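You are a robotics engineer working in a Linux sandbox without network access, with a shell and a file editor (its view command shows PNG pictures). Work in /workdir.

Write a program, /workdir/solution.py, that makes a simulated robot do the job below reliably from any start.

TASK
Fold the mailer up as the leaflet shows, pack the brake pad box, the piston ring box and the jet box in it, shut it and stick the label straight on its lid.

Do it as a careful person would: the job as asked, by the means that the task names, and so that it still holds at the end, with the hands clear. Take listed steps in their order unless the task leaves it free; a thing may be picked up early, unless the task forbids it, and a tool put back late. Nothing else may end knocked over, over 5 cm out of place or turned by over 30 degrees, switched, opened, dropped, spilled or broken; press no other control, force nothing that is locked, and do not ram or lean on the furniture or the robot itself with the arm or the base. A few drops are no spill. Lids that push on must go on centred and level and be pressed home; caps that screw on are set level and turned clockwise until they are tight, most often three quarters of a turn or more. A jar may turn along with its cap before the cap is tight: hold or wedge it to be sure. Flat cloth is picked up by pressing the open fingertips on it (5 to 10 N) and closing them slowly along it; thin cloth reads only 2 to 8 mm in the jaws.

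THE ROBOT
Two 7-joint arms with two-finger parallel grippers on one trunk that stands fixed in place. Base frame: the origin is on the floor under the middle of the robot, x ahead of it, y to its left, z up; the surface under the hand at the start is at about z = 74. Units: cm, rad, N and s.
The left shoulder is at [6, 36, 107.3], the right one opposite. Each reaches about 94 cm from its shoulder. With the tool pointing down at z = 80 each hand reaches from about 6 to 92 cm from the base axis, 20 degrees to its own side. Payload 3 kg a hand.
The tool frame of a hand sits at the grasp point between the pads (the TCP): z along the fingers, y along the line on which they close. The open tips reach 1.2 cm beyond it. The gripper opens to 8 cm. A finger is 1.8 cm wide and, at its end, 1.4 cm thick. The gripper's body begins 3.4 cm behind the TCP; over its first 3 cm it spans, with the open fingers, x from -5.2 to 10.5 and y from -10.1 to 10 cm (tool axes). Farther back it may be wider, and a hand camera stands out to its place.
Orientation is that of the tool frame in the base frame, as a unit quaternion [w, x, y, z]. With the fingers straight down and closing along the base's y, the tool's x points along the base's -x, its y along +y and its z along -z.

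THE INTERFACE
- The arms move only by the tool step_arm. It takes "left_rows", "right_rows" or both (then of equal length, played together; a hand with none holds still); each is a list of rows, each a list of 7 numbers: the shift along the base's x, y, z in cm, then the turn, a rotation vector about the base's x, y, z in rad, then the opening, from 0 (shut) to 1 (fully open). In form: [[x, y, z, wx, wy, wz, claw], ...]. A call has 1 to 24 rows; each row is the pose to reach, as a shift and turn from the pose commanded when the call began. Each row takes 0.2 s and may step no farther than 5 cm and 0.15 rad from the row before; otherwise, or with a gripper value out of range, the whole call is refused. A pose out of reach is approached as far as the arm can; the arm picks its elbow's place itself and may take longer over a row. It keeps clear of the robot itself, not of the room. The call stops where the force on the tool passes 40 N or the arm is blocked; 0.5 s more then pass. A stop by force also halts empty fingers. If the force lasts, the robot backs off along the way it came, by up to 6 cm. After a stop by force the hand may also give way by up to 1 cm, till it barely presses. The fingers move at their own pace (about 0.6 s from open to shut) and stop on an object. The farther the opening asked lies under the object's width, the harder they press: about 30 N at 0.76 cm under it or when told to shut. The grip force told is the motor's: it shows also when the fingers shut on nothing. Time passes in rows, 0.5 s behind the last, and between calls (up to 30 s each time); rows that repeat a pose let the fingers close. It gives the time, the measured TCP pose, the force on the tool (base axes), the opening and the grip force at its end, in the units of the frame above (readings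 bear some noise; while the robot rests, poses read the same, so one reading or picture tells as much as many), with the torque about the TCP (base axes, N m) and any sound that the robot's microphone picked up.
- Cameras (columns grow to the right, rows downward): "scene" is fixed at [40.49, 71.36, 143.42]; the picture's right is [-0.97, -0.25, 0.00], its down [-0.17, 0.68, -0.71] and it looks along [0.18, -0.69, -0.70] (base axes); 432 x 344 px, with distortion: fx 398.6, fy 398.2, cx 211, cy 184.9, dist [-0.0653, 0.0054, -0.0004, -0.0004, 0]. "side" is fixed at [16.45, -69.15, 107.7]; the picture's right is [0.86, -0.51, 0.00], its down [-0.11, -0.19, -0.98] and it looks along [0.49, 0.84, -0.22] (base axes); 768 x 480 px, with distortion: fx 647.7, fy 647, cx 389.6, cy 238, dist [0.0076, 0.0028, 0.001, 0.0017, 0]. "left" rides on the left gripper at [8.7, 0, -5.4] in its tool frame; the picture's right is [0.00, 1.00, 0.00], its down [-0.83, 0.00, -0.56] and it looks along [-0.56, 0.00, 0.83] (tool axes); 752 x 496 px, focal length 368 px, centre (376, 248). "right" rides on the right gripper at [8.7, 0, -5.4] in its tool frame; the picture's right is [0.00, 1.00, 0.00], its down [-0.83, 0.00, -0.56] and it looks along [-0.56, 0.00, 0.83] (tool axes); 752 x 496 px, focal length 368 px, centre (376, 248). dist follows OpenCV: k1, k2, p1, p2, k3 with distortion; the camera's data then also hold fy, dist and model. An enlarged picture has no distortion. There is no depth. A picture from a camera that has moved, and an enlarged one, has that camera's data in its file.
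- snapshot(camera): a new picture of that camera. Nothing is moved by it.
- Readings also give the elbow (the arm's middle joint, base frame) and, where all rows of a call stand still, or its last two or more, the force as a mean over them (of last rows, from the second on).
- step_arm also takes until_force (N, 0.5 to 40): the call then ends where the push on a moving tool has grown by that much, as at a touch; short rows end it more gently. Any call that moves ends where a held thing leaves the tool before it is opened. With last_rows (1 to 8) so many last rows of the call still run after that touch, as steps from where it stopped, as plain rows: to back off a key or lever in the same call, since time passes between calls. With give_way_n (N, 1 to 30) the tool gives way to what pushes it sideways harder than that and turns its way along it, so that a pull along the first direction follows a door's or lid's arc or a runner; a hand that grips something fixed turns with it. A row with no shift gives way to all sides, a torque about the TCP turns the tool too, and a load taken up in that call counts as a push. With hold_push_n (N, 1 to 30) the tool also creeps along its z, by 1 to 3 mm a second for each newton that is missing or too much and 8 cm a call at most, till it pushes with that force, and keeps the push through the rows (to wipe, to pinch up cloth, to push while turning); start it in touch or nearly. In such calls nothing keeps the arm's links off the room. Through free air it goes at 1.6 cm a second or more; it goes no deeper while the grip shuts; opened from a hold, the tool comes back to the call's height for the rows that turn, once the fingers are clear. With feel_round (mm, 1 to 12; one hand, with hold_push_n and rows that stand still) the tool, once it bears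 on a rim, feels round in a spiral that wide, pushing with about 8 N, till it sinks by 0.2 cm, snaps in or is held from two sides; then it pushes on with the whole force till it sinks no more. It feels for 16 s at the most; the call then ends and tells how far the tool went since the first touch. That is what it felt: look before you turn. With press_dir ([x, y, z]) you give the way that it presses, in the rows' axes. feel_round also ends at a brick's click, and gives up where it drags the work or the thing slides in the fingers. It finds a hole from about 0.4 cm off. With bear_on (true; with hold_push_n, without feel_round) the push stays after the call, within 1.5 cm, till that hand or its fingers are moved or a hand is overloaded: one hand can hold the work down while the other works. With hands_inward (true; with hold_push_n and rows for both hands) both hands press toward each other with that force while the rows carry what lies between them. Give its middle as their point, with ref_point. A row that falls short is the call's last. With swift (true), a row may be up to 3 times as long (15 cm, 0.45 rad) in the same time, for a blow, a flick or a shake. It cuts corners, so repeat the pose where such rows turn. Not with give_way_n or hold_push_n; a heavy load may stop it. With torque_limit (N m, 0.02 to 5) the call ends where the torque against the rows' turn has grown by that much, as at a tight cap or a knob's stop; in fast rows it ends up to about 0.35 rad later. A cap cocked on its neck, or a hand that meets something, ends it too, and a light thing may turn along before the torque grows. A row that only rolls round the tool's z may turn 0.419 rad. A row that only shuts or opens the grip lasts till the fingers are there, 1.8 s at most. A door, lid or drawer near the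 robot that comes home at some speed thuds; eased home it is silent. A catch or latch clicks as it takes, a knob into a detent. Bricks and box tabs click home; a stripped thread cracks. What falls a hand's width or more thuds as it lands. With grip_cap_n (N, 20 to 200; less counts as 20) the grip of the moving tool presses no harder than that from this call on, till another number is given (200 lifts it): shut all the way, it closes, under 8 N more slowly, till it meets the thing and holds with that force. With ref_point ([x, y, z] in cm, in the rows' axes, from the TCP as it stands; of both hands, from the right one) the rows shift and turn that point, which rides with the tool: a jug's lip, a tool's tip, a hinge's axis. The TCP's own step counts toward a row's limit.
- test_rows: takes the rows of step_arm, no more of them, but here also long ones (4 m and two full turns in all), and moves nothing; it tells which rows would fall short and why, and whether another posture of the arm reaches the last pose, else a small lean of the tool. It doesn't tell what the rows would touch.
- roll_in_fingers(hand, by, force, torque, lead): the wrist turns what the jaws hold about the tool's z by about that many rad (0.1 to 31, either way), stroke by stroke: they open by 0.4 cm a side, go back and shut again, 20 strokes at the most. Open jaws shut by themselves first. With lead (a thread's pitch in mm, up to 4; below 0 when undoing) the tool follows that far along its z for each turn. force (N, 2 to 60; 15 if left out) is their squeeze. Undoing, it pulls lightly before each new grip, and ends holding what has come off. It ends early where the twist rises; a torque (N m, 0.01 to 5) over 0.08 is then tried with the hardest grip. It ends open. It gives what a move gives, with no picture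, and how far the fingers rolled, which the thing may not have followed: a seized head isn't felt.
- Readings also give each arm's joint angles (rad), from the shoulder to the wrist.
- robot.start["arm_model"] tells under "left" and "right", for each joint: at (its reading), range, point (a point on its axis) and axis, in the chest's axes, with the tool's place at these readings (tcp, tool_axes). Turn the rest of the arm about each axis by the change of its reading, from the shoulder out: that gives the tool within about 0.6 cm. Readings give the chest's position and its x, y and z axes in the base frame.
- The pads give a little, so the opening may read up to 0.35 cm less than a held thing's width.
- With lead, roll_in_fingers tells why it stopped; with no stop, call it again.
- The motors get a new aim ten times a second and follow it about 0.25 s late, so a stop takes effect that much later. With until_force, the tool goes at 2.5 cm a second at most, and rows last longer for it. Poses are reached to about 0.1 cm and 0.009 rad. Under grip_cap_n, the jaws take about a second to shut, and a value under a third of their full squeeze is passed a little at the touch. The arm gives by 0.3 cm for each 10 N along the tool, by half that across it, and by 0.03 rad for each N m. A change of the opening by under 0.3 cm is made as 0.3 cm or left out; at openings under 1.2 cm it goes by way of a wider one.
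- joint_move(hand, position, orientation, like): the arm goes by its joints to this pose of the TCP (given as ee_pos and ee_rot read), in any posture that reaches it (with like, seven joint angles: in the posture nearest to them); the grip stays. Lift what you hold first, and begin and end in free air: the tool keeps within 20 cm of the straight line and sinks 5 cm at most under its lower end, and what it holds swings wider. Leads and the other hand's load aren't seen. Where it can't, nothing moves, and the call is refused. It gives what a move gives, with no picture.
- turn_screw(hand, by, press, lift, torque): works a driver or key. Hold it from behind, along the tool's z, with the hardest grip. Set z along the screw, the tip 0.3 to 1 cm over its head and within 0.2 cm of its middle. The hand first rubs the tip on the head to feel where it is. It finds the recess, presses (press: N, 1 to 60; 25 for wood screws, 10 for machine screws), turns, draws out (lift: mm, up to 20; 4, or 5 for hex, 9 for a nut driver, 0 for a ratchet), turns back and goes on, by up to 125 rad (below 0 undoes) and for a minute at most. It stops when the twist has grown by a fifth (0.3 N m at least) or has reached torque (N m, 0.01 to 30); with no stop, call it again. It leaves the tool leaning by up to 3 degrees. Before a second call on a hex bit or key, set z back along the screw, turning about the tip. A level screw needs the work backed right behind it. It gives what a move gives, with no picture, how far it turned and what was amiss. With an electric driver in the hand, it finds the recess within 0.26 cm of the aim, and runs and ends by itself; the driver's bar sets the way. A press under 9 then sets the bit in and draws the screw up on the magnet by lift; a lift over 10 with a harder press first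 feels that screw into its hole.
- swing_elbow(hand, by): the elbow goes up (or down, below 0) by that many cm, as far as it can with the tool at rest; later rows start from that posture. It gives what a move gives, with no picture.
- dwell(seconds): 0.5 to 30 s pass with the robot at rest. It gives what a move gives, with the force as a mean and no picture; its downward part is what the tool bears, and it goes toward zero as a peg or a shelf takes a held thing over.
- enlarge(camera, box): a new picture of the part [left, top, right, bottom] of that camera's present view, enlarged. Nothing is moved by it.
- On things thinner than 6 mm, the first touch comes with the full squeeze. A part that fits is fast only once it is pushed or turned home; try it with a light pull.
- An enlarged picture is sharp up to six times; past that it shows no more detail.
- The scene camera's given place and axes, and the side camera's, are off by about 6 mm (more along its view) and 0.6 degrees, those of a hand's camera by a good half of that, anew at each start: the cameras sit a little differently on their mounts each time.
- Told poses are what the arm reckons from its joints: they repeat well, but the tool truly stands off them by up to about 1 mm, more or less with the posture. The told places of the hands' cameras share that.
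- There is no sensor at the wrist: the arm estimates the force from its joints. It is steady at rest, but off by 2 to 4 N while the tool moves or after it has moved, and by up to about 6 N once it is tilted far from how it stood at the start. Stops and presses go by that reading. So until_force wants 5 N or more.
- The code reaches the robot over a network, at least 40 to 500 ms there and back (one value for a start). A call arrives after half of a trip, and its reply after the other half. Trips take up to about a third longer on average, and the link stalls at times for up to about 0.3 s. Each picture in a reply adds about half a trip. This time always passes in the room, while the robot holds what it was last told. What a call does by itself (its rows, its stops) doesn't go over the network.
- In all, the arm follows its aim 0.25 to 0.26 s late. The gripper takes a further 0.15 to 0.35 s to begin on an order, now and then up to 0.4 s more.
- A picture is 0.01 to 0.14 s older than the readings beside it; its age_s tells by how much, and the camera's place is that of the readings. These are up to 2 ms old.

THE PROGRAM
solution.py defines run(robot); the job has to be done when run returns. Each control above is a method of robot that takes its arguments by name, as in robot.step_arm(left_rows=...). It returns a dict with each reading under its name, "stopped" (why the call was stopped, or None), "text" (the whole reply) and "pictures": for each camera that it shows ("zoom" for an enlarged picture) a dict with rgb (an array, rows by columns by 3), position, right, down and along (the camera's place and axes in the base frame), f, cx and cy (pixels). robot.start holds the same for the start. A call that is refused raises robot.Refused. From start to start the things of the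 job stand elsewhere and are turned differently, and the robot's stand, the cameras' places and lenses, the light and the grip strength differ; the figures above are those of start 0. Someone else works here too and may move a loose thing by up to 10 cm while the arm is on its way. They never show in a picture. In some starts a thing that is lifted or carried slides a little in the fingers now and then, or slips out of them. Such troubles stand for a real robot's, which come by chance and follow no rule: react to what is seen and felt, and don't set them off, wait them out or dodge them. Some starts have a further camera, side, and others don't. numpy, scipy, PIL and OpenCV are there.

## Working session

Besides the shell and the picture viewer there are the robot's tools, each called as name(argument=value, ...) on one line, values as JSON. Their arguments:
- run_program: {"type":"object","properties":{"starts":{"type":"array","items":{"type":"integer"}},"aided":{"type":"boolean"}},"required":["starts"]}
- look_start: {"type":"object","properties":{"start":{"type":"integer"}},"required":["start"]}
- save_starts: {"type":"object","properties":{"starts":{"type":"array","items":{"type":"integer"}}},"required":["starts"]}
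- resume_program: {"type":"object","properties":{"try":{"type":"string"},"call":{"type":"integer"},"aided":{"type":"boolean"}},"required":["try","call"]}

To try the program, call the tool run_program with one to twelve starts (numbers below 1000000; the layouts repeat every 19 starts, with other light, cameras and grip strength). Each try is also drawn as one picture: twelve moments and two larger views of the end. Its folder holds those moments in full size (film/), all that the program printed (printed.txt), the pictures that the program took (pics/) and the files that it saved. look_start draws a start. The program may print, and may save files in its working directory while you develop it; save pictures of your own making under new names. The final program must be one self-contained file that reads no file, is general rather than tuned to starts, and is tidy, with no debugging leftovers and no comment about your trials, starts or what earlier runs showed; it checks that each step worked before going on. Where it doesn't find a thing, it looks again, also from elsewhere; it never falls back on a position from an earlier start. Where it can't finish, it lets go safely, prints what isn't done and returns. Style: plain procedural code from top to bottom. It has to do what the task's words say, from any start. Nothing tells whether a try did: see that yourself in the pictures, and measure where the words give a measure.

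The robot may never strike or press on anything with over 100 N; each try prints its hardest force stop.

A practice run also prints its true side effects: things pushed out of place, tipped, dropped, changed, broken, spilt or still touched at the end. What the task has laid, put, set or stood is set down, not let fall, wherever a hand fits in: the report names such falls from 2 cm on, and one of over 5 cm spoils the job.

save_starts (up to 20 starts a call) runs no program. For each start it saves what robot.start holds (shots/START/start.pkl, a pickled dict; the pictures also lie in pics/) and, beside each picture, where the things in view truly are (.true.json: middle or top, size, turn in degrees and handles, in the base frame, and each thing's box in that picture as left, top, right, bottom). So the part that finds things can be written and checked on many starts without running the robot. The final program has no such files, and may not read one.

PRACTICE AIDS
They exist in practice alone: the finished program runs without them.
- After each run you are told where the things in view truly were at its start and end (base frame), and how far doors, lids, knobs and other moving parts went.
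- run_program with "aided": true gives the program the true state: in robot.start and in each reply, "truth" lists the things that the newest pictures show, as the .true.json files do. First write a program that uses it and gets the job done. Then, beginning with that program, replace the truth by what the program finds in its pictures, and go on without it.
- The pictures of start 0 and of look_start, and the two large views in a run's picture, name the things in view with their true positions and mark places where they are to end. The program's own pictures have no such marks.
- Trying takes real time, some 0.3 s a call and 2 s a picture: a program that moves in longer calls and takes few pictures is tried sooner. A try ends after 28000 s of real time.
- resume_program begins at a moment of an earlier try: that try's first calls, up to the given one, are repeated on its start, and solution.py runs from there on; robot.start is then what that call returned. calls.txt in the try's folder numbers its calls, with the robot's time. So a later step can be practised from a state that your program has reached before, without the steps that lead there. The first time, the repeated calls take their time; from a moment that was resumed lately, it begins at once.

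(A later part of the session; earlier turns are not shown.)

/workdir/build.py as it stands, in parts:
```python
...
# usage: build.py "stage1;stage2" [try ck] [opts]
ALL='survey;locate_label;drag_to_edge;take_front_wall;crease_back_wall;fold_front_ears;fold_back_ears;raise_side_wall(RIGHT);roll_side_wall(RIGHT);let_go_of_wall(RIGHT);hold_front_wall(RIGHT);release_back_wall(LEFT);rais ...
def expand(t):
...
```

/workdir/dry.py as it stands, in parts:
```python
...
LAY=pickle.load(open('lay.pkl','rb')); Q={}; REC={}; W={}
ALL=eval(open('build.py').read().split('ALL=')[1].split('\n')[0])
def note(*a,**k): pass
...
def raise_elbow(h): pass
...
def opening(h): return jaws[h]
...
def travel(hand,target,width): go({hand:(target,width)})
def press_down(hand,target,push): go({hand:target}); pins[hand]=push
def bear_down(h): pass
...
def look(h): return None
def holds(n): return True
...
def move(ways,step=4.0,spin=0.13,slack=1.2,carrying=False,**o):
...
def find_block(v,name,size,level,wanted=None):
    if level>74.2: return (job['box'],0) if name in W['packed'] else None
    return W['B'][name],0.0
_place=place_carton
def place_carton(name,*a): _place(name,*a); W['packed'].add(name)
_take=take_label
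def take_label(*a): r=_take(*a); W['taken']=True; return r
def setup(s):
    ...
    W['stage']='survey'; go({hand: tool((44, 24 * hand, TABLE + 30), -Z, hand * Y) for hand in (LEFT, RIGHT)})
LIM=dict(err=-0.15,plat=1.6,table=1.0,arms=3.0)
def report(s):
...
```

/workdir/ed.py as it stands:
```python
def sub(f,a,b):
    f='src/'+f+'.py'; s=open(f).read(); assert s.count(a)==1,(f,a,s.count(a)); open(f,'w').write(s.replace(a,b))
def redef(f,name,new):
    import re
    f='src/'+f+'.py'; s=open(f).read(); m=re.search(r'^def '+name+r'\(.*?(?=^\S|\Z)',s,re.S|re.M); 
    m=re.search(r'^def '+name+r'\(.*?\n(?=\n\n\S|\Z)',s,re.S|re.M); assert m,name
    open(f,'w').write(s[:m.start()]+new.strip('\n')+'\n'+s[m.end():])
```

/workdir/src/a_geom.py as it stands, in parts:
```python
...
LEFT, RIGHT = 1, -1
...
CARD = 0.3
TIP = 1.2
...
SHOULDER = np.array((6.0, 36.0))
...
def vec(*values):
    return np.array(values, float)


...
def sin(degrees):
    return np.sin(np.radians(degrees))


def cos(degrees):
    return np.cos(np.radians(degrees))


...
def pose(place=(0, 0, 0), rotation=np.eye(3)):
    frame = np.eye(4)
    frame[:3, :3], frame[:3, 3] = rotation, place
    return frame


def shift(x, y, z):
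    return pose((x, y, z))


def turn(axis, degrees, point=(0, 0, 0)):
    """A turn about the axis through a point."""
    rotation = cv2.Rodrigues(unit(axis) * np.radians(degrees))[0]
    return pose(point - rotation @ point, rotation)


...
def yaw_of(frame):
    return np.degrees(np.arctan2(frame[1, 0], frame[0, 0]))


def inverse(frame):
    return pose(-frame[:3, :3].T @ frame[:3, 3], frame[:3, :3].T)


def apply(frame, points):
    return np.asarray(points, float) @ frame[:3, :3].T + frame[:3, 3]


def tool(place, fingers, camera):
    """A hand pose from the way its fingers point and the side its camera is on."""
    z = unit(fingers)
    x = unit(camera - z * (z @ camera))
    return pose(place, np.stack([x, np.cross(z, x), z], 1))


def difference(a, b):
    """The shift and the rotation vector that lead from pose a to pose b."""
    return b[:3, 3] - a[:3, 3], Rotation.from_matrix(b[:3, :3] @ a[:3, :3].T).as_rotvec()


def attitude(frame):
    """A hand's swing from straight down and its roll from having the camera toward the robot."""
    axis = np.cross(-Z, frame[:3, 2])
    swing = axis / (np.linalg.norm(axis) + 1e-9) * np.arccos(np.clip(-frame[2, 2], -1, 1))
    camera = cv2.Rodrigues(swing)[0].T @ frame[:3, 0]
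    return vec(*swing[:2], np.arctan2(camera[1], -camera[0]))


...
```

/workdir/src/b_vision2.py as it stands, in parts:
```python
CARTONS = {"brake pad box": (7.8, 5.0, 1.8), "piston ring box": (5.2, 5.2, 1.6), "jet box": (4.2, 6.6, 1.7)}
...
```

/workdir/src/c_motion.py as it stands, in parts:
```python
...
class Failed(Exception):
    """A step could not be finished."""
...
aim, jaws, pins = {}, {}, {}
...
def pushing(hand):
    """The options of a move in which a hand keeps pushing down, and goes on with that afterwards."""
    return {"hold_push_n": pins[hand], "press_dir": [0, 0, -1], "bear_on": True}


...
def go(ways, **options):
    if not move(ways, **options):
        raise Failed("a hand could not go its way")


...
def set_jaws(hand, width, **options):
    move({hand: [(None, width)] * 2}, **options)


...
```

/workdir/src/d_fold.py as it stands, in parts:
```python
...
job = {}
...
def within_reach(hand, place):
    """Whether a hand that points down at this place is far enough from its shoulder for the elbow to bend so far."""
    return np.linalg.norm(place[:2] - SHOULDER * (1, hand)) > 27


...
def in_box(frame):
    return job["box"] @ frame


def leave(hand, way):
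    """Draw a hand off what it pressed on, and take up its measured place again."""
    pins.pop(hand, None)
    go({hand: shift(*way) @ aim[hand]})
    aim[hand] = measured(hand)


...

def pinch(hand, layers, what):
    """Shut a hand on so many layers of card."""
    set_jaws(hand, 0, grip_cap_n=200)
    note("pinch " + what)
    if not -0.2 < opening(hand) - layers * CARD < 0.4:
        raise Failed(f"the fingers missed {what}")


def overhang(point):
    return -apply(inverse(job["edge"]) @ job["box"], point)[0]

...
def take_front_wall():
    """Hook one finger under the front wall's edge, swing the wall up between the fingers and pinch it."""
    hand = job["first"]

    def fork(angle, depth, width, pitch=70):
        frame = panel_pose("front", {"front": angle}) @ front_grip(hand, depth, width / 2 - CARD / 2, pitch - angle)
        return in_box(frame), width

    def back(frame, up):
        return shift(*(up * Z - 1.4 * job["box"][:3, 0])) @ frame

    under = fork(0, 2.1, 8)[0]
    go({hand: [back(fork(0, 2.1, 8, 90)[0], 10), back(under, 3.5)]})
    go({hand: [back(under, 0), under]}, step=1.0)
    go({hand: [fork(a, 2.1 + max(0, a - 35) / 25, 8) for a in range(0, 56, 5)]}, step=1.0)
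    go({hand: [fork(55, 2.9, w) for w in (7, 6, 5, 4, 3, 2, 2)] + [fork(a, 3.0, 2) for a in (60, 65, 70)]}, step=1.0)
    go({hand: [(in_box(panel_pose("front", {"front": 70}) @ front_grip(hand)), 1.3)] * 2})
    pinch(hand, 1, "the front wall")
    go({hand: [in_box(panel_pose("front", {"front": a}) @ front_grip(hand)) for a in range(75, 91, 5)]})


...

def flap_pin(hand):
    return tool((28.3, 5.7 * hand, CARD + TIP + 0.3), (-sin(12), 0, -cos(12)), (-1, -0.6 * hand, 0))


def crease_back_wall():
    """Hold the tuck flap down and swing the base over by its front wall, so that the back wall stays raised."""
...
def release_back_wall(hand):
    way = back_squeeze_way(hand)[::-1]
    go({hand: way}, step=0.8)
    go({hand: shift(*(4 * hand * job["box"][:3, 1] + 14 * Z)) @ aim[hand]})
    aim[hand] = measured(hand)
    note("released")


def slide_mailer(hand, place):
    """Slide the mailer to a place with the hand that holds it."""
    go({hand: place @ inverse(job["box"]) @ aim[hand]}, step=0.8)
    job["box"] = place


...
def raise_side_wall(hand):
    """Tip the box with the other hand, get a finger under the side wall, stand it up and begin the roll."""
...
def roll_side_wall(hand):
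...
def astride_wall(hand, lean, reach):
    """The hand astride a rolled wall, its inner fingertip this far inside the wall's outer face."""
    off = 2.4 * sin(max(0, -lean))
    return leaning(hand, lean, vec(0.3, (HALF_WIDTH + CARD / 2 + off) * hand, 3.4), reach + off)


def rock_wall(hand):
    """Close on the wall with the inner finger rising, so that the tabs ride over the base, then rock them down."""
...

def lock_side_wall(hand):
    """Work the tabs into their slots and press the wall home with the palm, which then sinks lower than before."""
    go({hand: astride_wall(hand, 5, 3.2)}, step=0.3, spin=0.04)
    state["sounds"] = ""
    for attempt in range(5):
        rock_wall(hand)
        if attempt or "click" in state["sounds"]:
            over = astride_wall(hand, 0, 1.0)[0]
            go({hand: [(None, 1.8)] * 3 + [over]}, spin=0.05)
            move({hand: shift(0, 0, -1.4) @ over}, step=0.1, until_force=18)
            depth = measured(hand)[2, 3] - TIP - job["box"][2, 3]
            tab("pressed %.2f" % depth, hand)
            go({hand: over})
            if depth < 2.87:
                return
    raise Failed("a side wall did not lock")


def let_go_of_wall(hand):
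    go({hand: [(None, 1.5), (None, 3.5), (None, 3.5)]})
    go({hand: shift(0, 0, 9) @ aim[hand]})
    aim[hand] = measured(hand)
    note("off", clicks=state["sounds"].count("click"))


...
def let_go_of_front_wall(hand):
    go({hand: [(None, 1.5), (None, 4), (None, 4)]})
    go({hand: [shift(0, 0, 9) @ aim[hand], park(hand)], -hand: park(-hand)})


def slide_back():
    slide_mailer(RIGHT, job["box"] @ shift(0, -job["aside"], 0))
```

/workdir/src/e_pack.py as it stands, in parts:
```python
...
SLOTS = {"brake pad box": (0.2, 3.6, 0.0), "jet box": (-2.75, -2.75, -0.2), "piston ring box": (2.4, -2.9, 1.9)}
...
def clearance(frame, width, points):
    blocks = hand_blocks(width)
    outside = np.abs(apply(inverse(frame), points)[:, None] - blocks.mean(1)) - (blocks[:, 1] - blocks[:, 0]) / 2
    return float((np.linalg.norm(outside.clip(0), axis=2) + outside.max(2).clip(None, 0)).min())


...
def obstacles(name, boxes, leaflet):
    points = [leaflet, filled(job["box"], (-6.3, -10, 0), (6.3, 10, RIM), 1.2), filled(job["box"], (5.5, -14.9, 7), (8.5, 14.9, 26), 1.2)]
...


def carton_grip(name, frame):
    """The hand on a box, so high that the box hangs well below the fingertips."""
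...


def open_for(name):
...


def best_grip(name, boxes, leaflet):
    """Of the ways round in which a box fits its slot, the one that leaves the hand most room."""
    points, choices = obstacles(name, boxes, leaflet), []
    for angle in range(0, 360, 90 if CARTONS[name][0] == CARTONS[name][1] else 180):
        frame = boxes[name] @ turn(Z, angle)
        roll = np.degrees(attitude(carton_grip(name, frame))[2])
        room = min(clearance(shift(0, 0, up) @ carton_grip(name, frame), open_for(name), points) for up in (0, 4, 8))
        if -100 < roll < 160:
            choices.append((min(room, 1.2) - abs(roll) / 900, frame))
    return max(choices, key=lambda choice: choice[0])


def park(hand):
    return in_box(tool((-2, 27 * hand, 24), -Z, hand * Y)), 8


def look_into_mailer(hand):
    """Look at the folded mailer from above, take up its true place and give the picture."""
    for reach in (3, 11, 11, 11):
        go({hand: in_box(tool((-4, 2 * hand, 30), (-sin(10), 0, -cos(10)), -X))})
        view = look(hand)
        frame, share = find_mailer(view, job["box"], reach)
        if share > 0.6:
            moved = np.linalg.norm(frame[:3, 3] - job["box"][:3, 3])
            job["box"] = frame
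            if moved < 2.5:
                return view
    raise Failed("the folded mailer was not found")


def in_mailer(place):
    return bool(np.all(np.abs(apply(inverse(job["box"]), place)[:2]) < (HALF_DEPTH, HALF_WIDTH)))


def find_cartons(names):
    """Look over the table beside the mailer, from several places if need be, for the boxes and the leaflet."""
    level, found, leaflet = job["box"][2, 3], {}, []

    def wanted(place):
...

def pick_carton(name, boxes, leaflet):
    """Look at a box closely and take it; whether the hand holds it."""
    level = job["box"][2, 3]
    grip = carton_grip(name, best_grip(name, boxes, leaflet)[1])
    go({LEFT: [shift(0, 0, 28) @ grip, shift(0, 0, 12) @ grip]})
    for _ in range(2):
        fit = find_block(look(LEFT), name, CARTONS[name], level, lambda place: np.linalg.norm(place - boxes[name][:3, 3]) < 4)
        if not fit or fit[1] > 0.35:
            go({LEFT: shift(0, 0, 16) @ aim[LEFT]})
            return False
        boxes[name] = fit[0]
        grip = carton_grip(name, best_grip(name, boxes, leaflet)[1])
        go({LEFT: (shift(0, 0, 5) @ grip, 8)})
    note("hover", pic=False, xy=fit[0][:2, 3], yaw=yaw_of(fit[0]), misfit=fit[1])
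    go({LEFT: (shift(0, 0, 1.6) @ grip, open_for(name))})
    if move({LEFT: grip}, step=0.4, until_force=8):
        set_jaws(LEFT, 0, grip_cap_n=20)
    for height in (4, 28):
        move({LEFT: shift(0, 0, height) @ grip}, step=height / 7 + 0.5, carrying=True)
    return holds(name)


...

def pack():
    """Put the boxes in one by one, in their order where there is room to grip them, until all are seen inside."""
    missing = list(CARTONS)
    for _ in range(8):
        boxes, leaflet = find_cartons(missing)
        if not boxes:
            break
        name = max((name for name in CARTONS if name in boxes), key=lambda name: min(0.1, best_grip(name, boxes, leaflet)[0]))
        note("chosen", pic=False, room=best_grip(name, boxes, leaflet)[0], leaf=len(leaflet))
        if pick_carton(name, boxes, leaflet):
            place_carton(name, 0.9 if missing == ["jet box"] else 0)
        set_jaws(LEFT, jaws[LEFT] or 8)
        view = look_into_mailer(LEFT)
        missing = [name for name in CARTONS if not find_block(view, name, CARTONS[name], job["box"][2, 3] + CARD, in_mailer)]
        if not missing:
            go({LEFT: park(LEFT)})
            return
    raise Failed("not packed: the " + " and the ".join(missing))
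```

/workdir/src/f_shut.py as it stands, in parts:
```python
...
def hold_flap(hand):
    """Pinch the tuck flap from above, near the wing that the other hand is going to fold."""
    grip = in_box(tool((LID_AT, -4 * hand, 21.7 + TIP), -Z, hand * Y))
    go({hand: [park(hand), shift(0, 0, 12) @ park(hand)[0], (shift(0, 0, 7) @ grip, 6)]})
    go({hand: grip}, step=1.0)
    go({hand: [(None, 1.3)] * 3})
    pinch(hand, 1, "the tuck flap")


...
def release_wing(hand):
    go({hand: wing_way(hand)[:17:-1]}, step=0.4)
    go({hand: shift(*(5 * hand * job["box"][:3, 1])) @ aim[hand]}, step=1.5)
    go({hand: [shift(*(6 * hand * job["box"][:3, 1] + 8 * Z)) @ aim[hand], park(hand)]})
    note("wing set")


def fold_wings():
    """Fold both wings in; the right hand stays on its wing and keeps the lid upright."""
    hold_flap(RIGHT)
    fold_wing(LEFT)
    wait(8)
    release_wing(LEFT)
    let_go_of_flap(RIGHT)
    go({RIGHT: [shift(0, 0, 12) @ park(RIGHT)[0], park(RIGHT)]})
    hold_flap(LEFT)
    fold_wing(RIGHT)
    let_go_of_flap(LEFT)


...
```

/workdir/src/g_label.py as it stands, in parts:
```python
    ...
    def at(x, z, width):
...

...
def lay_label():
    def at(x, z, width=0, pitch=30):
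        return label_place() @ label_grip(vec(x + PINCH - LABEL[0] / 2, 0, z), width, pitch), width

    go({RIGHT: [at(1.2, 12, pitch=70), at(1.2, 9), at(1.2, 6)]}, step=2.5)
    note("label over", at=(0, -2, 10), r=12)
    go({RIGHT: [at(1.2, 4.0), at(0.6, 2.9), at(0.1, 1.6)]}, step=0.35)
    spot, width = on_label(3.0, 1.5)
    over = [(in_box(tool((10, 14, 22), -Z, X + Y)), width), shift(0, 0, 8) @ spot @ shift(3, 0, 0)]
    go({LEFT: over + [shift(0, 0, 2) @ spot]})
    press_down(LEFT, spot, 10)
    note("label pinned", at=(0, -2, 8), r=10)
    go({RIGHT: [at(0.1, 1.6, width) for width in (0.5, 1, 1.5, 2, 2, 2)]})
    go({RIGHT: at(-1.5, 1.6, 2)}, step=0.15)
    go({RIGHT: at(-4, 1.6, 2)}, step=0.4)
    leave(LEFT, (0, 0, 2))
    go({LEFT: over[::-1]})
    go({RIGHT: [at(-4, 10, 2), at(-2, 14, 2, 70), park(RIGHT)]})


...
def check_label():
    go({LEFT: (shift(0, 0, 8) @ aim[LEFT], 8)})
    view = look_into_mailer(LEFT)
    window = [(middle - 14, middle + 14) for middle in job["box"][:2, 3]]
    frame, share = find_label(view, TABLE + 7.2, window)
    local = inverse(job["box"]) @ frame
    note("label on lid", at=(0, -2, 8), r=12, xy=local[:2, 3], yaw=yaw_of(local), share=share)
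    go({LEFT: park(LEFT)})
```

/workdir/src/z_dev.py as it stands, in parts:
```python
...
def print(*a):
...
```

View /workdir/v/sc.jpg

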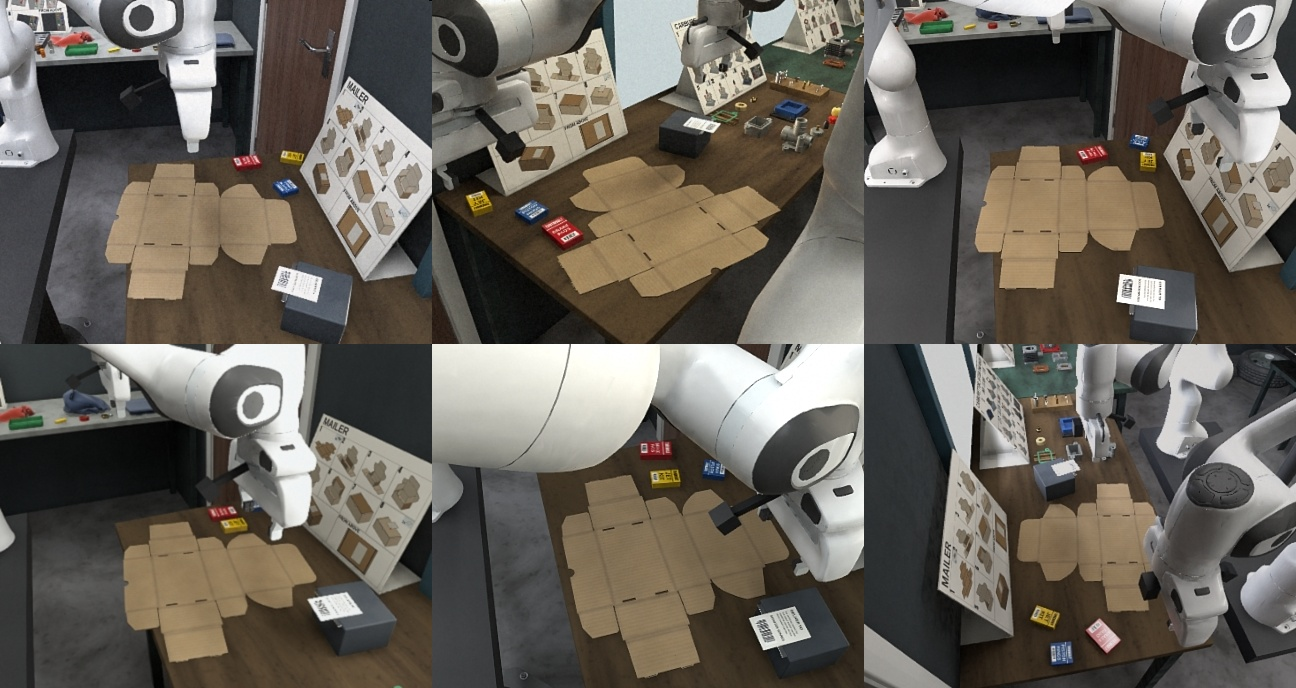

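```bash
cd /workdir; python3 - <<'E'
from ed import *
redef('d_fold','flap_pin','''
def flap_pin(hand):
    """The hand on the tuck flap, leaning out of the way of the hand that swings the base."""
    return tool((28.3, 5.7 * hand, CARD + TIP + 0.4), (-sin(14), -hand * sin(18), -cos(23)), (-0.8, -0.9 * hand, 0))
''')
redef('d_fold','pinch','''
def pinch(hand, layers, what):
    """Shut a hand on so many layers of card; a stop by force halts the fingers, so they may be told again."""
    for _ in range(3):
        set_jaws(hand, 0, grip_cap_n=200)
        note("pinch " + what)
        if -0.2 < opening(hand) - layers * CARD < 0.4:
            return
    raise Failed(f"the fingers missed {what}")
''')
sub('d_fold','''    pinch(hand, 1, "the front wall")
    go({hand: [in_box(panel_pose''','''    pins[-hand] = 10
    bear_down(-hand)
    pinch(hand, 1, "the front wall")
    go({hand: [in_box(panel_pose''')
redef('d_fold','slide_back','''
def slide_back():
    """Slide the mailer back from the boxes, and on until the left hand has room to work on its side."""
    place = job["box"] @ shift(0, -job["aside"], 0)
    while not within_reach(LEFT, apply(place, (-8, 13.7, 0))):
        place = place @ shift(0, -0.5, 0)
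    slide_mailer(RIGHT, place)
''')
sub('d_fold','''    go({hand: [shift(0, 0, 9) @ aim[hand], park(hand)], -hand: park(-hand)})
''','''    go({hand: shift(0, 0, 9) @ aim[hand]})
    go_park(LEFT, RIGHT)
''')
redef('e_pack','park','''
def park(hand):
    return in_box(tool((-2, 27 * hand, 34), -Z, hand * Y)), 8


def go_park(*hands):
    go({hand: park(hand) for hand in hands})
    for hand in hands:
        raise_elbow(hand)
''')
redef('e_pack','best_grip','''
def best_grip(name, boxes, leaflet):
    """Of the ways round in which a box fits its slot, the one that leaves the hand most room; and that room."""
    points, choices = obstacles(name, boxes, leaflet), []
    for angle in range(0, 360, 90 if CARTONS[name][0] == CARTONS[name][1] else 180):
        grip = carton_grip(name, boxes[name] @ turn(Z, angle))
        roll = np.degrees(attitude(grip)[2])
        room = min(clearance(shift(0, 0, up) @ grip, open_for(name), points) for up in (0, 4, 8))
        if -100 < roll < 160:
            choices.append((min(room, 1.2) - abs(roll - 45) / 900, grip))
    return max(choices, key=lambda choice: choice[0])


def stretch(frame):
    return np.linalg.norm(frame[:2, 3] - SHOULDER)


def high_above(frame):
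    """A pose high enough to clear the lid, over this one or as near to that as the arm reaches."""
    share = max(0, 1 - 68 / stretch(frame))
    return shift(*(share * (SHOULDER - frame[:2, 3])), 28) @ frame


def draw_carton(name, boxes, leaflet):
    """Press on a box that is out of reach or hemmed in, and slide it to where it can be gripped."""
    def room(way):
        moved = shift(*way) @ boxes[name]
        return min(0.8, 76 - stretch(moved), best_grip(name, {**boxes, name: moved}, leaflet)[0])

    way = max((9 * vec(cos(angle), sin(angle), 0) for angle in (180, 210, 240, 270)), key=room)
    top = apply(boxes[name], (0, 0, CARTONS[name][2] + 0.3))
    spot = tool(top, (sin(20), 0, -cos(20)), -X) @ shift(0, 0, -TIP)
    go({LEFT: [(high_above(spot), 0), shift(-3, 0, 5) @ spot]})
    press_down(LEFT, spot, 7)
    move({LEFT: shift(*way) @ aim[LEFT]}, step=0.6, **pushing(LEFT))
    note("drawn", at=apply(inverse(job["box"]), top), r=20)
    leave(LEFT, (0, 0, 5))
''')
redef('e_pack','pick_carton','''
def pick_carton(name, boxes, leaflet):
    """Look at a box closely and take it; whether the hand holds it."""
    level = job["box"][2, 3]
    grip = best_grip(name, boxes, leaflet)[1]
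    go({LEFT: [high_above(grip), shift(0, 0, 12) @ grip]})
    for _ in range(2):
        fit = find_block(look(LEFT), name, CARTONS[name], level, lambda place: np.linalg.norm(place - boxes[name][:3, 3]) < 4)
        if not fit or fit[1] > 0.35:
            return False
        boxes[name] = fit[0]
        grip = best_grip(name, boxes, leaflet)[1]
        go({LEFT: (shift(0, 0, 5) @ grip, 8)})
    note("hover", pic=False, xy=fit[0][:2, 3], yaw=yaw_of(fit[0]), misfit=fit[1])
    go({LEFT: (shift(0, 0, 1.6) @ grip, open_for(name))})
    if move({LEFT: grip}, step=0.4, until_force=8):
        set_jaws(LEFT, 0, grip_cap_n=20)
    move({LEFT: shift(0, 0, 3) @ grip}, step=1.0, carrying=True)
    return holds(name)
''')
redef('e_pack','place_carton','''
def carry_carton(name):
    """Carry the held box low over the table, round the lid's wing to the mailer's side; whether it is still held."""
    height = aim[LEFT][2, 3] - job["box"][2, 3]
    behind, beside = (in_box(tool((x, 21, height), -Z, Y)) for x in (19, -1))
    away = shift(*(0.3 * difference(aim[LEFT], behind)[0])) @ aim[LEFT]
    return move({LEFT: [away, behind, beside]}, step=3, carrying=True) and holds(name)


def place_carton(name, push):
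    """Lower the held box into its slot, leaning so that the hand's body dips between the walls, and push it back."""
    x, y, _ = SLOTS[name]
    frame = shift(x, y, CARD + 1.15) @ turn(X, 9 * np.sign(y))
    grip = in_box(carton_grip(name, frame))
    over = shift(*(8 * Z - 1.5 * job["box"][:3, 0])) @ grip
    outside = pose(apply(job["box"], (-1, 17, 0)) + (over[2, 3] - job["box"][2, 3]) * Z, over[:3, :3])
    if not move({LEFT: [shift(0, 0, 3) @ aim[LEFT], outside]}, step=3, carrying=True) or not holds(name):
        return
    if move({LEFT: [over, shift(0, 0, 6.5) @ grip]}, step=3, carrying=True) and holds(name):
        move({LEFT: grip}, step=0.5, until_force=8)
        go({LEFT: shift(*(push * job["box"][:3, 0])) @ aim[LEFT]}, step=0.2)
        note("lowered")
        set_jaws(LEFT, CARTONS[name][1] + 0.6)
        go({LEFT: [shift(0, 0, 7) @ aim[LEFT], over]}, step=1.5)
''')
redef('e_pack','pack','''
def pack():
    """Put the boxes in one by one, in their order where there is room to grip them, until all are seen inside."""
    for _ in range(10):
        view = look_into_mailer(LEFT)
        missing = [name for name in CARTONS if not find_block(view, name, CARTONS[name], job["box"][2, 3] + CARD, in_mailer)]
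        if not missing:
            go_park(LEFT)
            return
        boxes, leaflet = find_cartons(missing)
        if not boxes:
            break
        rooms = {name: min(0.1, best_grip(name, boxes, leaflet)[0]) for name in CARTONS if name in boxes}
        name = max(rooms, key=rooms.get)
        note("chosen", pic=False, room=best_grip(name, boxes, leaflet)[0], leaf=len(leaflet))
        if rooms[name] < 0 or stretch(boxes[name]) > 77.5:
            draw_carton(name, boxes, leaflet)
        elif pick_carton(name, boxes, leaflet) and carry_carton(name):
            place_carton(name, 0.9 if missing == ["jet box"] else 0)
        if opening(LEFT) < 0.5 or jaws[LEFT] == 0:
            set_jaws(LEFT, 8)
        go({LEFT: high_above(aim[LEFT])})
    raise Failed("not packed: the " + " and the ".join(missing))
''')
sub('f_shut',"        go({LEFT: park(LEFT)})\n","        go_park(LEFT)\n")
sub('f_shut',"[park(hand), shift(0, 0, 12) @ park(hand)[0], (shift(0, 0, 7) @ grip, 6)]","[park(hand), (shift(0, 0, 7) @ grip, 6)]")
sub('f_shut',"    go({RIGHT: [shift(0, 0, 12) @ park(RIGHT)[0], park(RIGHT)]})\n","    go_park(RIGHT)\n")
sub('f_shut',"    go({hand: [shift(*(6 * hand * job[\"box\"][:3, 1] + 8 * Z)) @ aim[hand], park(hand)]})\n","    go({hand: shift(*(6 * hand * job[\"box\"][:3, 1] + 8 * Z)) @ aim[hand]})\n    go_park(hand)\n")
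sub('g_label','''    go({LEFT: over[::-1]})
    go({RIGHT: [at(-4, 10, 2), at(-2, 14, 2, 70), park(RIGHT)]})''','''    go({LEFT: over[::-1] + [park(LEFT)]})
    go({RIGHT: [at(-4, 10, 2), at(-2, 14, 2, 70)]})
    travel(RIGHT, *park(RIGHT))''')
s=open('build.py').read()
s=s.replace("release_back_wall(LEFT);raise_side_wall(LEFT);roll_side_wall(LEFT);let_go_of_wall(LEFT);slide_back;","release_back_wall(LEFT);slide_back;raise_side_wall(LEFT);roll_side_wall(LEFT);let_go_of_wall(LEFT);").replace("go({LEFT:park(LEFT)})","go_park(LEFT)")
open('build.py','w').write(s)
s=open('dry.py').read()
s=s.replace("def take_label(*a)","""def lock_side_wall(hand):
    go({hand: astride_wall(hand, 5, 3.2)}); rock_wall(hand); go({hand:astride_wall(hand,0,1.0)})
_draw=draw_carton
def draw_carton(name,*a): _draw(name,*a); W['B'][name]=shift(-9,0,0)@W['B'][name]; print('   draw',name)
def take_label(*a)""").replace("arms=3.0","arms=6.0")
open('dry.py','w').write(s)
E
time python3 dry.py "range(19)" 2>&1 | cut -c1-230
```

```text
0 edge 36 y 6 first 1 aside 0.0
   raise_side_wall(LEFT): arms=2.31@raise_side_w:1047
   roll_side_wall(LEFT): arms=0.48@rock_wall:1088
   let_go_of_wall(LEFT): arms=1.24@let_go_of_wa:1112
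   let_go_of_front_wall(RIGHT): arms=1.24@let_go_of_fr:1127
   fold_wings: arms=5.28@fold_wing:1407
   fold_flap(LEFT): arms=2.64@fold_flap:1451
   release_wing(RIGHT): arms=2.76@release_wing:1413
   lay_label: arms=1.07@lay_label:1530
1 edge 36 y -2 first -1 aside 3.5
   take_front_wall: Rj6=0.00@take_front_w:800
   crease_back_wall: Lerr=-14.67@pin_side_wal:857 Lj2=0.00@pin_side_wal:858 Ltable=0.09@pin_side_wal:858 Lj4=0.00@crease_back_:840
   fold_front_ears: Lerr=-15.02@set_front_wa:872 Lj4=0.00@travel:15 Ltable=0.09@pin_side_wal:858 arms=-10.54@set_front_wa:872 Lj2=0.00@set_front_wa:872 Rj7=0.00@travel:15
   fold_back_ears: Lerr=-18.53@fold_back_ea:958 Lj2=0.00@change_pin:983 Lj4=0.00@change_pin:983
   raise_side_wall(RIGHT): Lerr=-15.56@raise_side_w:1036 Lj2=0.00@raise_side_w:1036
   release_back_wall(LEFT): Lerr=-16.36@release_back:969 Lj2=0.00@release_back:968 Lj4=0.00@release_back:969
   raise_side_wall(LEFT): Lerr=-19.54@raise_side_w:1035 Lj4=0.00@refind_side:730 Lj2=0.00@raise_side_w:1035
   roll_side_wall(LEFT): Lerr=-17.96@roll_side_wa:1066 Lj2=0.00@roll_side_wa:1066 arms=0.24@rock_wall:1088 Lj4=0.00@roll_side_wa:1067
   let_go_of_wall(LEFT): arms=2.21@let_go_of_wa:1112 Lerr=-9.62@let_go_of_wa:1112 Lj4=0.00@let_go_of_wa:1112
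   let_go_of_front_wall(RIGHT): arms=2.23@let_go_of_fr:1127 Lerr=-14.56@go_park:1239 Lj4=0.00@go_park:1239
   pack: Lerr=-14.56@go_park:1239 Lj4=0.00@look_into_ma:1247 arms=0.31@pack:1351
   move_mailer_in: Lerr=-16.24@go_park:1239 Lj4=0.00@go_park:1239
   fold_wings: arms=5.31@fold_wing:1403 Lerr=-17.74@go_park:1239 Lj4=0.00@fold_wing:1403 Lj2=0.00@fold_wing:1403 Lj3=0.00@go_park:1239
   fold_flap(LEFT): Lerr=-4.30@fold_flap:1449 Lj4=0.00@fold_flap:1449 arms=3.03@fold_flap:1451
   release_wing(RIGHT): arms=3.32@release_wing:1413
   lower_lid(LEFT): Lerr=-12.46@lower_lid:1458 Lj4=0.00@lower_lid:1456 arms=-1.58@lower_lid:1456
   push_lid_down(LEFT): Lerr=-12.35@push_lid_dow:1469 Lj4=0.00@push_lid_dow:1469 arms=-1.89@push_lid_dow:1477
   look_into_mailer(LEFT): Lerr=-9.21@look_into_ma:1247 Lj4=0.00@look_into_ma:1247 arms=-0.86@look_into_ma:1247
   go_park(LEFT): Lerr=-16.24@go_park:1239 Lj4=0.00@go_park:1239
   lay_label: arms=4.19@lay_label:1530 Lerr=-16.24@lay_label:1534 Lj4=0.00@lay_label:1527
   press_label: Lerr=-15.83@press_label:1544 Lj4=0.00@press_label:1544 arms=3.98@press_label:1548
   check_label: Lerr=-16.24@check_label:1558 Lj4=0.00@check_label:1552 arms=0.52@check_label:1552
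2 edge 31 y 0 first -1 aside 0.0
   raise_side_wall(LEFT): arms=2.32@raise_side_w:1047
   roll_side_wall(LEFT): arms=0.49@rock_wall:1088
   let_go_of_wall(LEFT): arms=1.25@let_go_of_wa:1112
   let_go_of_front_wall(RIGHT): arms=1.25@let_go_of_fr:1127
   fold_wings: arms=5.28@fold_wing:1407
   fold_flap(LEFT): arms=2.64@fold_flap:1451
   release_wing(RIGHT): arms=2.76@release_wing:1413
   lay_label: arms=1.17@lay_label:1530
3 edge 36 y -2 first 1 aside 6.5
   raise_side_wall(LEFT): arms=2.31@raise_side_w:1047
   roll_side_wall(LEFT): arms=0.48@rock_wall:1088
   let_go_of_wall(LEFT): arms=1.23@let_go_of_wa:1112
   let_go_of_front_wall(RIGHT): arms=1.23@let_go_of_fr:1127
   fold_wings: arms=5.28@fold_wing:1407
   fold_flap(LEFT): arms=2.64@fold_flap:1451
   release_wing(RIGHT): arms=2.76@release_wing:1413
   lay_label: arms=1.17@lay_label:1530
4 edge 31 y 8 first -1 aside 0.0
   fold_front_ears: Lj4=0.01@fold_front_e:910
   raise_side_wall(LEFT): arms=2.31@raise_side_w:1047
   roll_side_wall(LEFT): arms=0.48@rock_wall:1088
   let_go_of_wall(LEFT): arms=1.24@let_go_of_wa:1112
   let_go_of_front_wall(RIGHT): arms=1.24@let_go_of_fr:1127
   fold_wings: arms=5.28@fold_wing:1407
   fold_flap(LEFT): arms=2.64@fold_flap:1451
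   release_wing(RIGHT): arms=2.76@release_wing:1413
   lay_label: arms=0.95@lay_label:1530
5 edge 36 y -2 first -1 aside 0.0
   take_front_wall: Rj6=0.00@take_front_w:800
   fold_front_ears: Rj7=0.00@travel:15
   raise_side_wall(LEFT): arms=2.31@raise_side_w:1047
   roll_side_wall(LEFT): arms=0.48@rock_wall:1088
   let_go_of_wall(LEFT): arms=1.23@let_go_of_wa:1112
   let_go_of_front_wall(RIGHT): arms=1.23@let_go_of_fr:1127
   fold_wings: arms=5.28@fold_wing:1407
   fold_flap(LEFT): arms=2.64@fold_flap:1451
   release_wing(RIGHT): arms=2.76@release_wing:1413
   lay_label: arms=1.17@lay_label:1530
6 edge 31 y 7 first -1 aside 6.5
   fold_front_ears: Lj4=0.00@travel:15 arms=5.42@fold_front_e:912
   raise_side_wall(LEFT): arms=2.32@raise_side_w:1047
   roll_side_wall(LEFT): arms=0.48@rock_wall:1088
   let_go_of_wall(LEFT): arms=1.24@let_go_of_wa:1112
   let_go_of_front_wall(RIGHT): arms=1.24@let_go_of_fr:1127
   fold_wings: arms=5.28@fold_wing:1407
   fold_flap(LEFT): arms=2.64@fold_flap:1451
   release_wing(RIGHT): arms=2.76@release_wing:1413
   lay_label: arms=1.03@lay_label:1530
   draw piston ring box
7 edge 41 y 3 first -1 aside 0.0
   raise_side_wall(LEFT): arms=2.31@raise_side_w:1047
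   roll_side_wall(LEFT): arms=0.48@rock_wall:1088
   let_go_of_wall(LEFT): arms=1.24@let_go_of_wa:1112
   let_go_of_front_wall(RIGHT): arms=1.24@let_go_of_fr:1127
   fold_wings: arms=5.28@fold_wing:1407
   fold_flap(LEFT): arms=2.64@fold_flap:1451
   release_wing(RIGHT): arms=2.76@release_wing:1413
   lay_label: arms=1.17@lay_label:1530
   draw piston ring box
   draw jet box
8 edge 36 y -2 first -1 aside 0.0
   raise_side_wall(LEFT): arms=2.31@raise_side_w:1047
   roll_side_wall(LEFT): arms=0.48@rock_wall:1088
   let_go_of_wall(LEFT): arms=1.24@let_go_of_wa:1112
   let_go_of_front_wall(RIGHT): arms=1.24@let_go_of_fr:1127
   fold_wings: arms=5.28@fold_wing:1407
   fold_flap(LEFT): arms=2.64@fold_flap:1451
   release_wing(RIGHT): arms=2.76@release_wing:1413
   lay_label: arms=1.17@lay_label:1530
9 edge 26 y 12 first -1 aside 0.0
   take_front_wall: Rplat=-0.16@take_front_w:801
   fold_front_ears: Lj4=0.00@travel:15 arms=3.45@fold_front_e:912
   fold_back_ears: Lj4=0.00@change_pin:983
   raise_side_wall(LEFT): Lj4=0.00@raise_side_w:1035 arms=2.31@raise_side_w:1047
   roll_side_wall(LEFT): arms=0.47@rock_wall:1088
   let_go_of_wall(LEFT): arms=1.23@let_go_of_wa:1112
   let_go_of_front_wall(RIGHT): arms=1.23@let_go_of_fr:1127
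   pack: Lj4=0.00@place_carton:1321
   fold_wings: arms=5.28@fold_wing:1407
   fold_flap(LEFT): arms=2.64@fold_flap:1451
   release_wing(RIGHT): arms=2.76@release_wing:1413
   lay_label: arms=0.80@lay_label:1530
10 edge 31 y -0 first 1 aside 8.0
   raise_side_wall(LEFT): arms=2.31@raise_side_w:1047
   roll_side_wall(LEFT): arms=0.48@rock_wall:1088
   let_go_of_wall(LEFT): arms=1.24@let_go_of_wa:1112
   let_go_of_front_wall(RIGHT): arms=1.24@let_go_of_fr:1127
   fold_wings: arms=5.28@fold_wing:1407
   fold_flap(LEFT): arms=2.64@fold_flap:1451
   release_wing(RIGHT): arms=2.76@release_wing:1413
   lay_label: arms=1.17@lay_label:1530
11 edge 26 y 9 first -1 aside 6.5
   take_front_wall: Rplat=0.01@take_front_w:801
   fold_front_ears: Lj4=0.00@travel:15 arms=0.51@slide_mailer:976
   fold_back_ears: Lj4=0.00@change_pin:983
   raise_side_wall(LEFT): Lj4=0.00@raise_side_w:1035 arms=2.31@raise_side_w:1047
   roll_side_wall(LEFT): arms=0.47@rock_wall:1088
   let_go_of_wall(LEFT): arms=1.23@let_go_of_wa:1112
   let_go_of_front_wall(RIGHT): arms=1.23@let_go_of_fr:1127
   pack: Lj4=0.00@carry_carton:1311 Lj1=0.00@pack:1351
   fold_wings: arms=5.28@fold_wing:1407
   fold_flap(LEFT): arms=2.64@fold_flap:1451
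   release_wing(RIGHT): arms=2.76@release_wing:1413
   lay_label: arms=0.90@lay_label:1530
12 edge 31 y 4 first 1 aside 8.5
   raise_side_wall(LEFT): arms=2.31@raise_side_w:1047
   roll_side_wall(LEFT): arms=0.48@rock_wall:1088
   let_go_of_wall(LEFT): arms=1.24@let_go_of_wa:1112
   let_go_of_front_wall(RIGHT): arms=1.24@let_go_of_fr:1127
   fold_wings: arms=5.28@fold_wing:1407
   fold_flap(LEFT): arms=2.64@fold_flap:1451
   release_wing(RIGHT): arms=2.76@release_wing:1413
   lay_label: arms=1.17@lay_label:1530
13 edge 31 y -1 first -1 aside 5.5
   raise_side_wall(LEFT): arms=2.31@raise_side_w:1047
   roll_side_wall(LEFT): arms=0.47@rock_wall:1088
   let_go_of_wall(LEFT): arms=1.23@let_go_of_wa:1112
   let_go_of_front_wall(RIGHT): arms=1.23@let_go_of_fr:1127
   fold_wings: arms=5.28@fold_wing:1407
   fold_flap(LEFT): arms=2.64@fold_flap:1451
   release_wing(RIGHT): arms=2.76@release_wing:1413
   lay_label: arms=1.17@lay_label:1530
14 edge 36 y -2 first 1 aside 0.0
   raise_side_wall(LEFT): arms=2.31@raise_side_w:1047
   roll_side_wall(LEFT): arms=0.47@rock_wall:1088
   let_go_of_wall(LEFT): arms=1.23@let_go_of_wa:1112
   let_go_of_front_wall(RIGHT): arms=1.23@let_go_of_fr:1127
   fold_wings: arms=5.28@fold_wing:1407
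   fold_flap(LEFT): arms=2.64@fold_flap:1451
   release_wing(RIGHT): arms=2.76@release_wing:1413
   lay_label: arms=1.17@lay_label:1530
   draw jet box
   draw jet box
15 edge 31 y 7 first -1 aside 0.0
   fold_front_ears: Lj4=0.00@set_front_wa:872 Lj7=0.00@fold_front_e:903 Lj1=0.00@fold_front_e:910
   raise_side_wall(LEFT): arms=2.32@raise_side_w:1047
   roll_side_wall(LEFT): arms=0.48@rock_wall:1088
   let_go_of_wall(LEFT): arms=1.24@let_go_of_wa:1112
   let_go_of_front_wall(RIGHT): arms=1.24@let_go_of_fr:1127
   fold_wings: arms=5.28@fold_wing:1407
   fold_flap(LEFT): arms=2.64@fold_flap:1451
   release_wing(RIGHT): arms=2.76@release_wing:1413
   lay_label: arms=1.03@lay_label:1530
16 edge 26 y -2 first -1 aside 4.0
   take_front_wall: Rerr=-1.47@take_front_w:801 Rj4=0.00@take_front_w:800 Rplat=1.29@take_front_w:801 Rj6=0.00@take_front_w:800
   fold_front_ears: Rerr=-0.72@travel:15 Rj4=0.00@travel:15 Rj7=0.00@travel:15 Rj1=0.00@fold_front_e:910
   fold_back_ears: Rj4=0.00@fold_back_ea:1004
   raise_side_wall(RIGHT): Rj4=0.00@raise_side_w:1035
   raise_side_wall(LEFT): Lj4=0.02@raise_side_w:1035 arms=2.31@raise_side_w:1047
   roll_side_wall(LEFT): arms=0.47@rock_wall:1088
   let_go_of_wall(LEFT): arms=1.23@let_go_of_wa:1112
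   let_go_of_front_wall(RIGHT): arms=1.23@let_go_of_fr:1127 Rj4=0.00@go_park:1239
   move_mailer_in: Rj4=0.00@travel:15
   fold_wings: arms=5.28@fold_wing:1407
   fold_flap(LEFT): arms=2.64@fold_flap:1451
   release_wing(RIGHT): arms=2.76@release_wing:1413
   lay_label: arms=1.17@lay_label:1530
17 edge 26 y 4 first 1 aside 0.0
   take_front_wall: Lplat=0.22@take_front_w:801
   fold_front_ears: Rj4=0.00@travel:15
   fold_back_ears: Rj4=0.01@fold_back_ea:1004
   raise_side_wall(RIGHT): Rj4=0.00@raise_side_w:1035
   raise_side_wall(LEFT): Lj4=0.00@raise_side_w:1035 arms=2.31@raise_side_w:1047
   roll_side_wall(LEFT): arms=0.48@rock_wall:1088
   let_go_of_wall(LEFT): arms=1.23@let_go_of_wa:1112
   let_go_of_front_wall(RIGHT): arms=1.23@let_go_of_fr:1127
   fold_wings: arms=5.28@fold_wing:1407
   fold_flap(LEFT): arms=2.64@fold_flap:1451
   release_wing(RIGHT): arms=2.76@release_wing:1413
   lay_label: arms=1.17@lay_label:1530
18 edge 26 y 1 first -1 aside 6.5
   take_front_wall: Rj4=0.02@take_front_w:800 Rplat=-0.16@take_front_w:801 Rj6=0.00@take_front_w:801
   fold_front_ears: Lj4=0.01@pin_side_wal:857 Rerr=-0.46@travel:15 Rj4=0.00@travel:15 Rj7=0.00@travel:15 Rj1=0.00@fold_front_e:910
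   fold_back_ears: Lj4=0.00@fold_back_ea:956
   raise_side_wall(RIGHT): Rj4=0.00@raise_side_w:1035
   raise_side_wall(LEFT): Lj4=0.00@raise_side_w:1035 arms=2.31@raise_side_w:1047
   roll_side_wall(LEFT): arms=0.48@rock_wall:1088
   let_go_of_wall(LEFT): arms=1.23@let_go_of_wa:1112
   let_go_of_front_wall(RIGHT): arms=1.23@let_go_of_fr:1127
   fold_wings: arms=5.28@fold_wing:1407
   fold_flap(LEFT): arms=2.64@fold_flap:1451
   release_wing(RIGHT): arms=2.76@release_wing:1413
   lay_label: arms=1.17@lay_label:1530
real	1m43.345s
user	1m42.125s
sys	0m1.258s
```

```bash
cd /workdir; sed -i 's/arms=6.0/arms=0.3/' dry.py; python3 build.py ".." "{'cam':'scene','boxes':True}"
```

```text
(no output)
```

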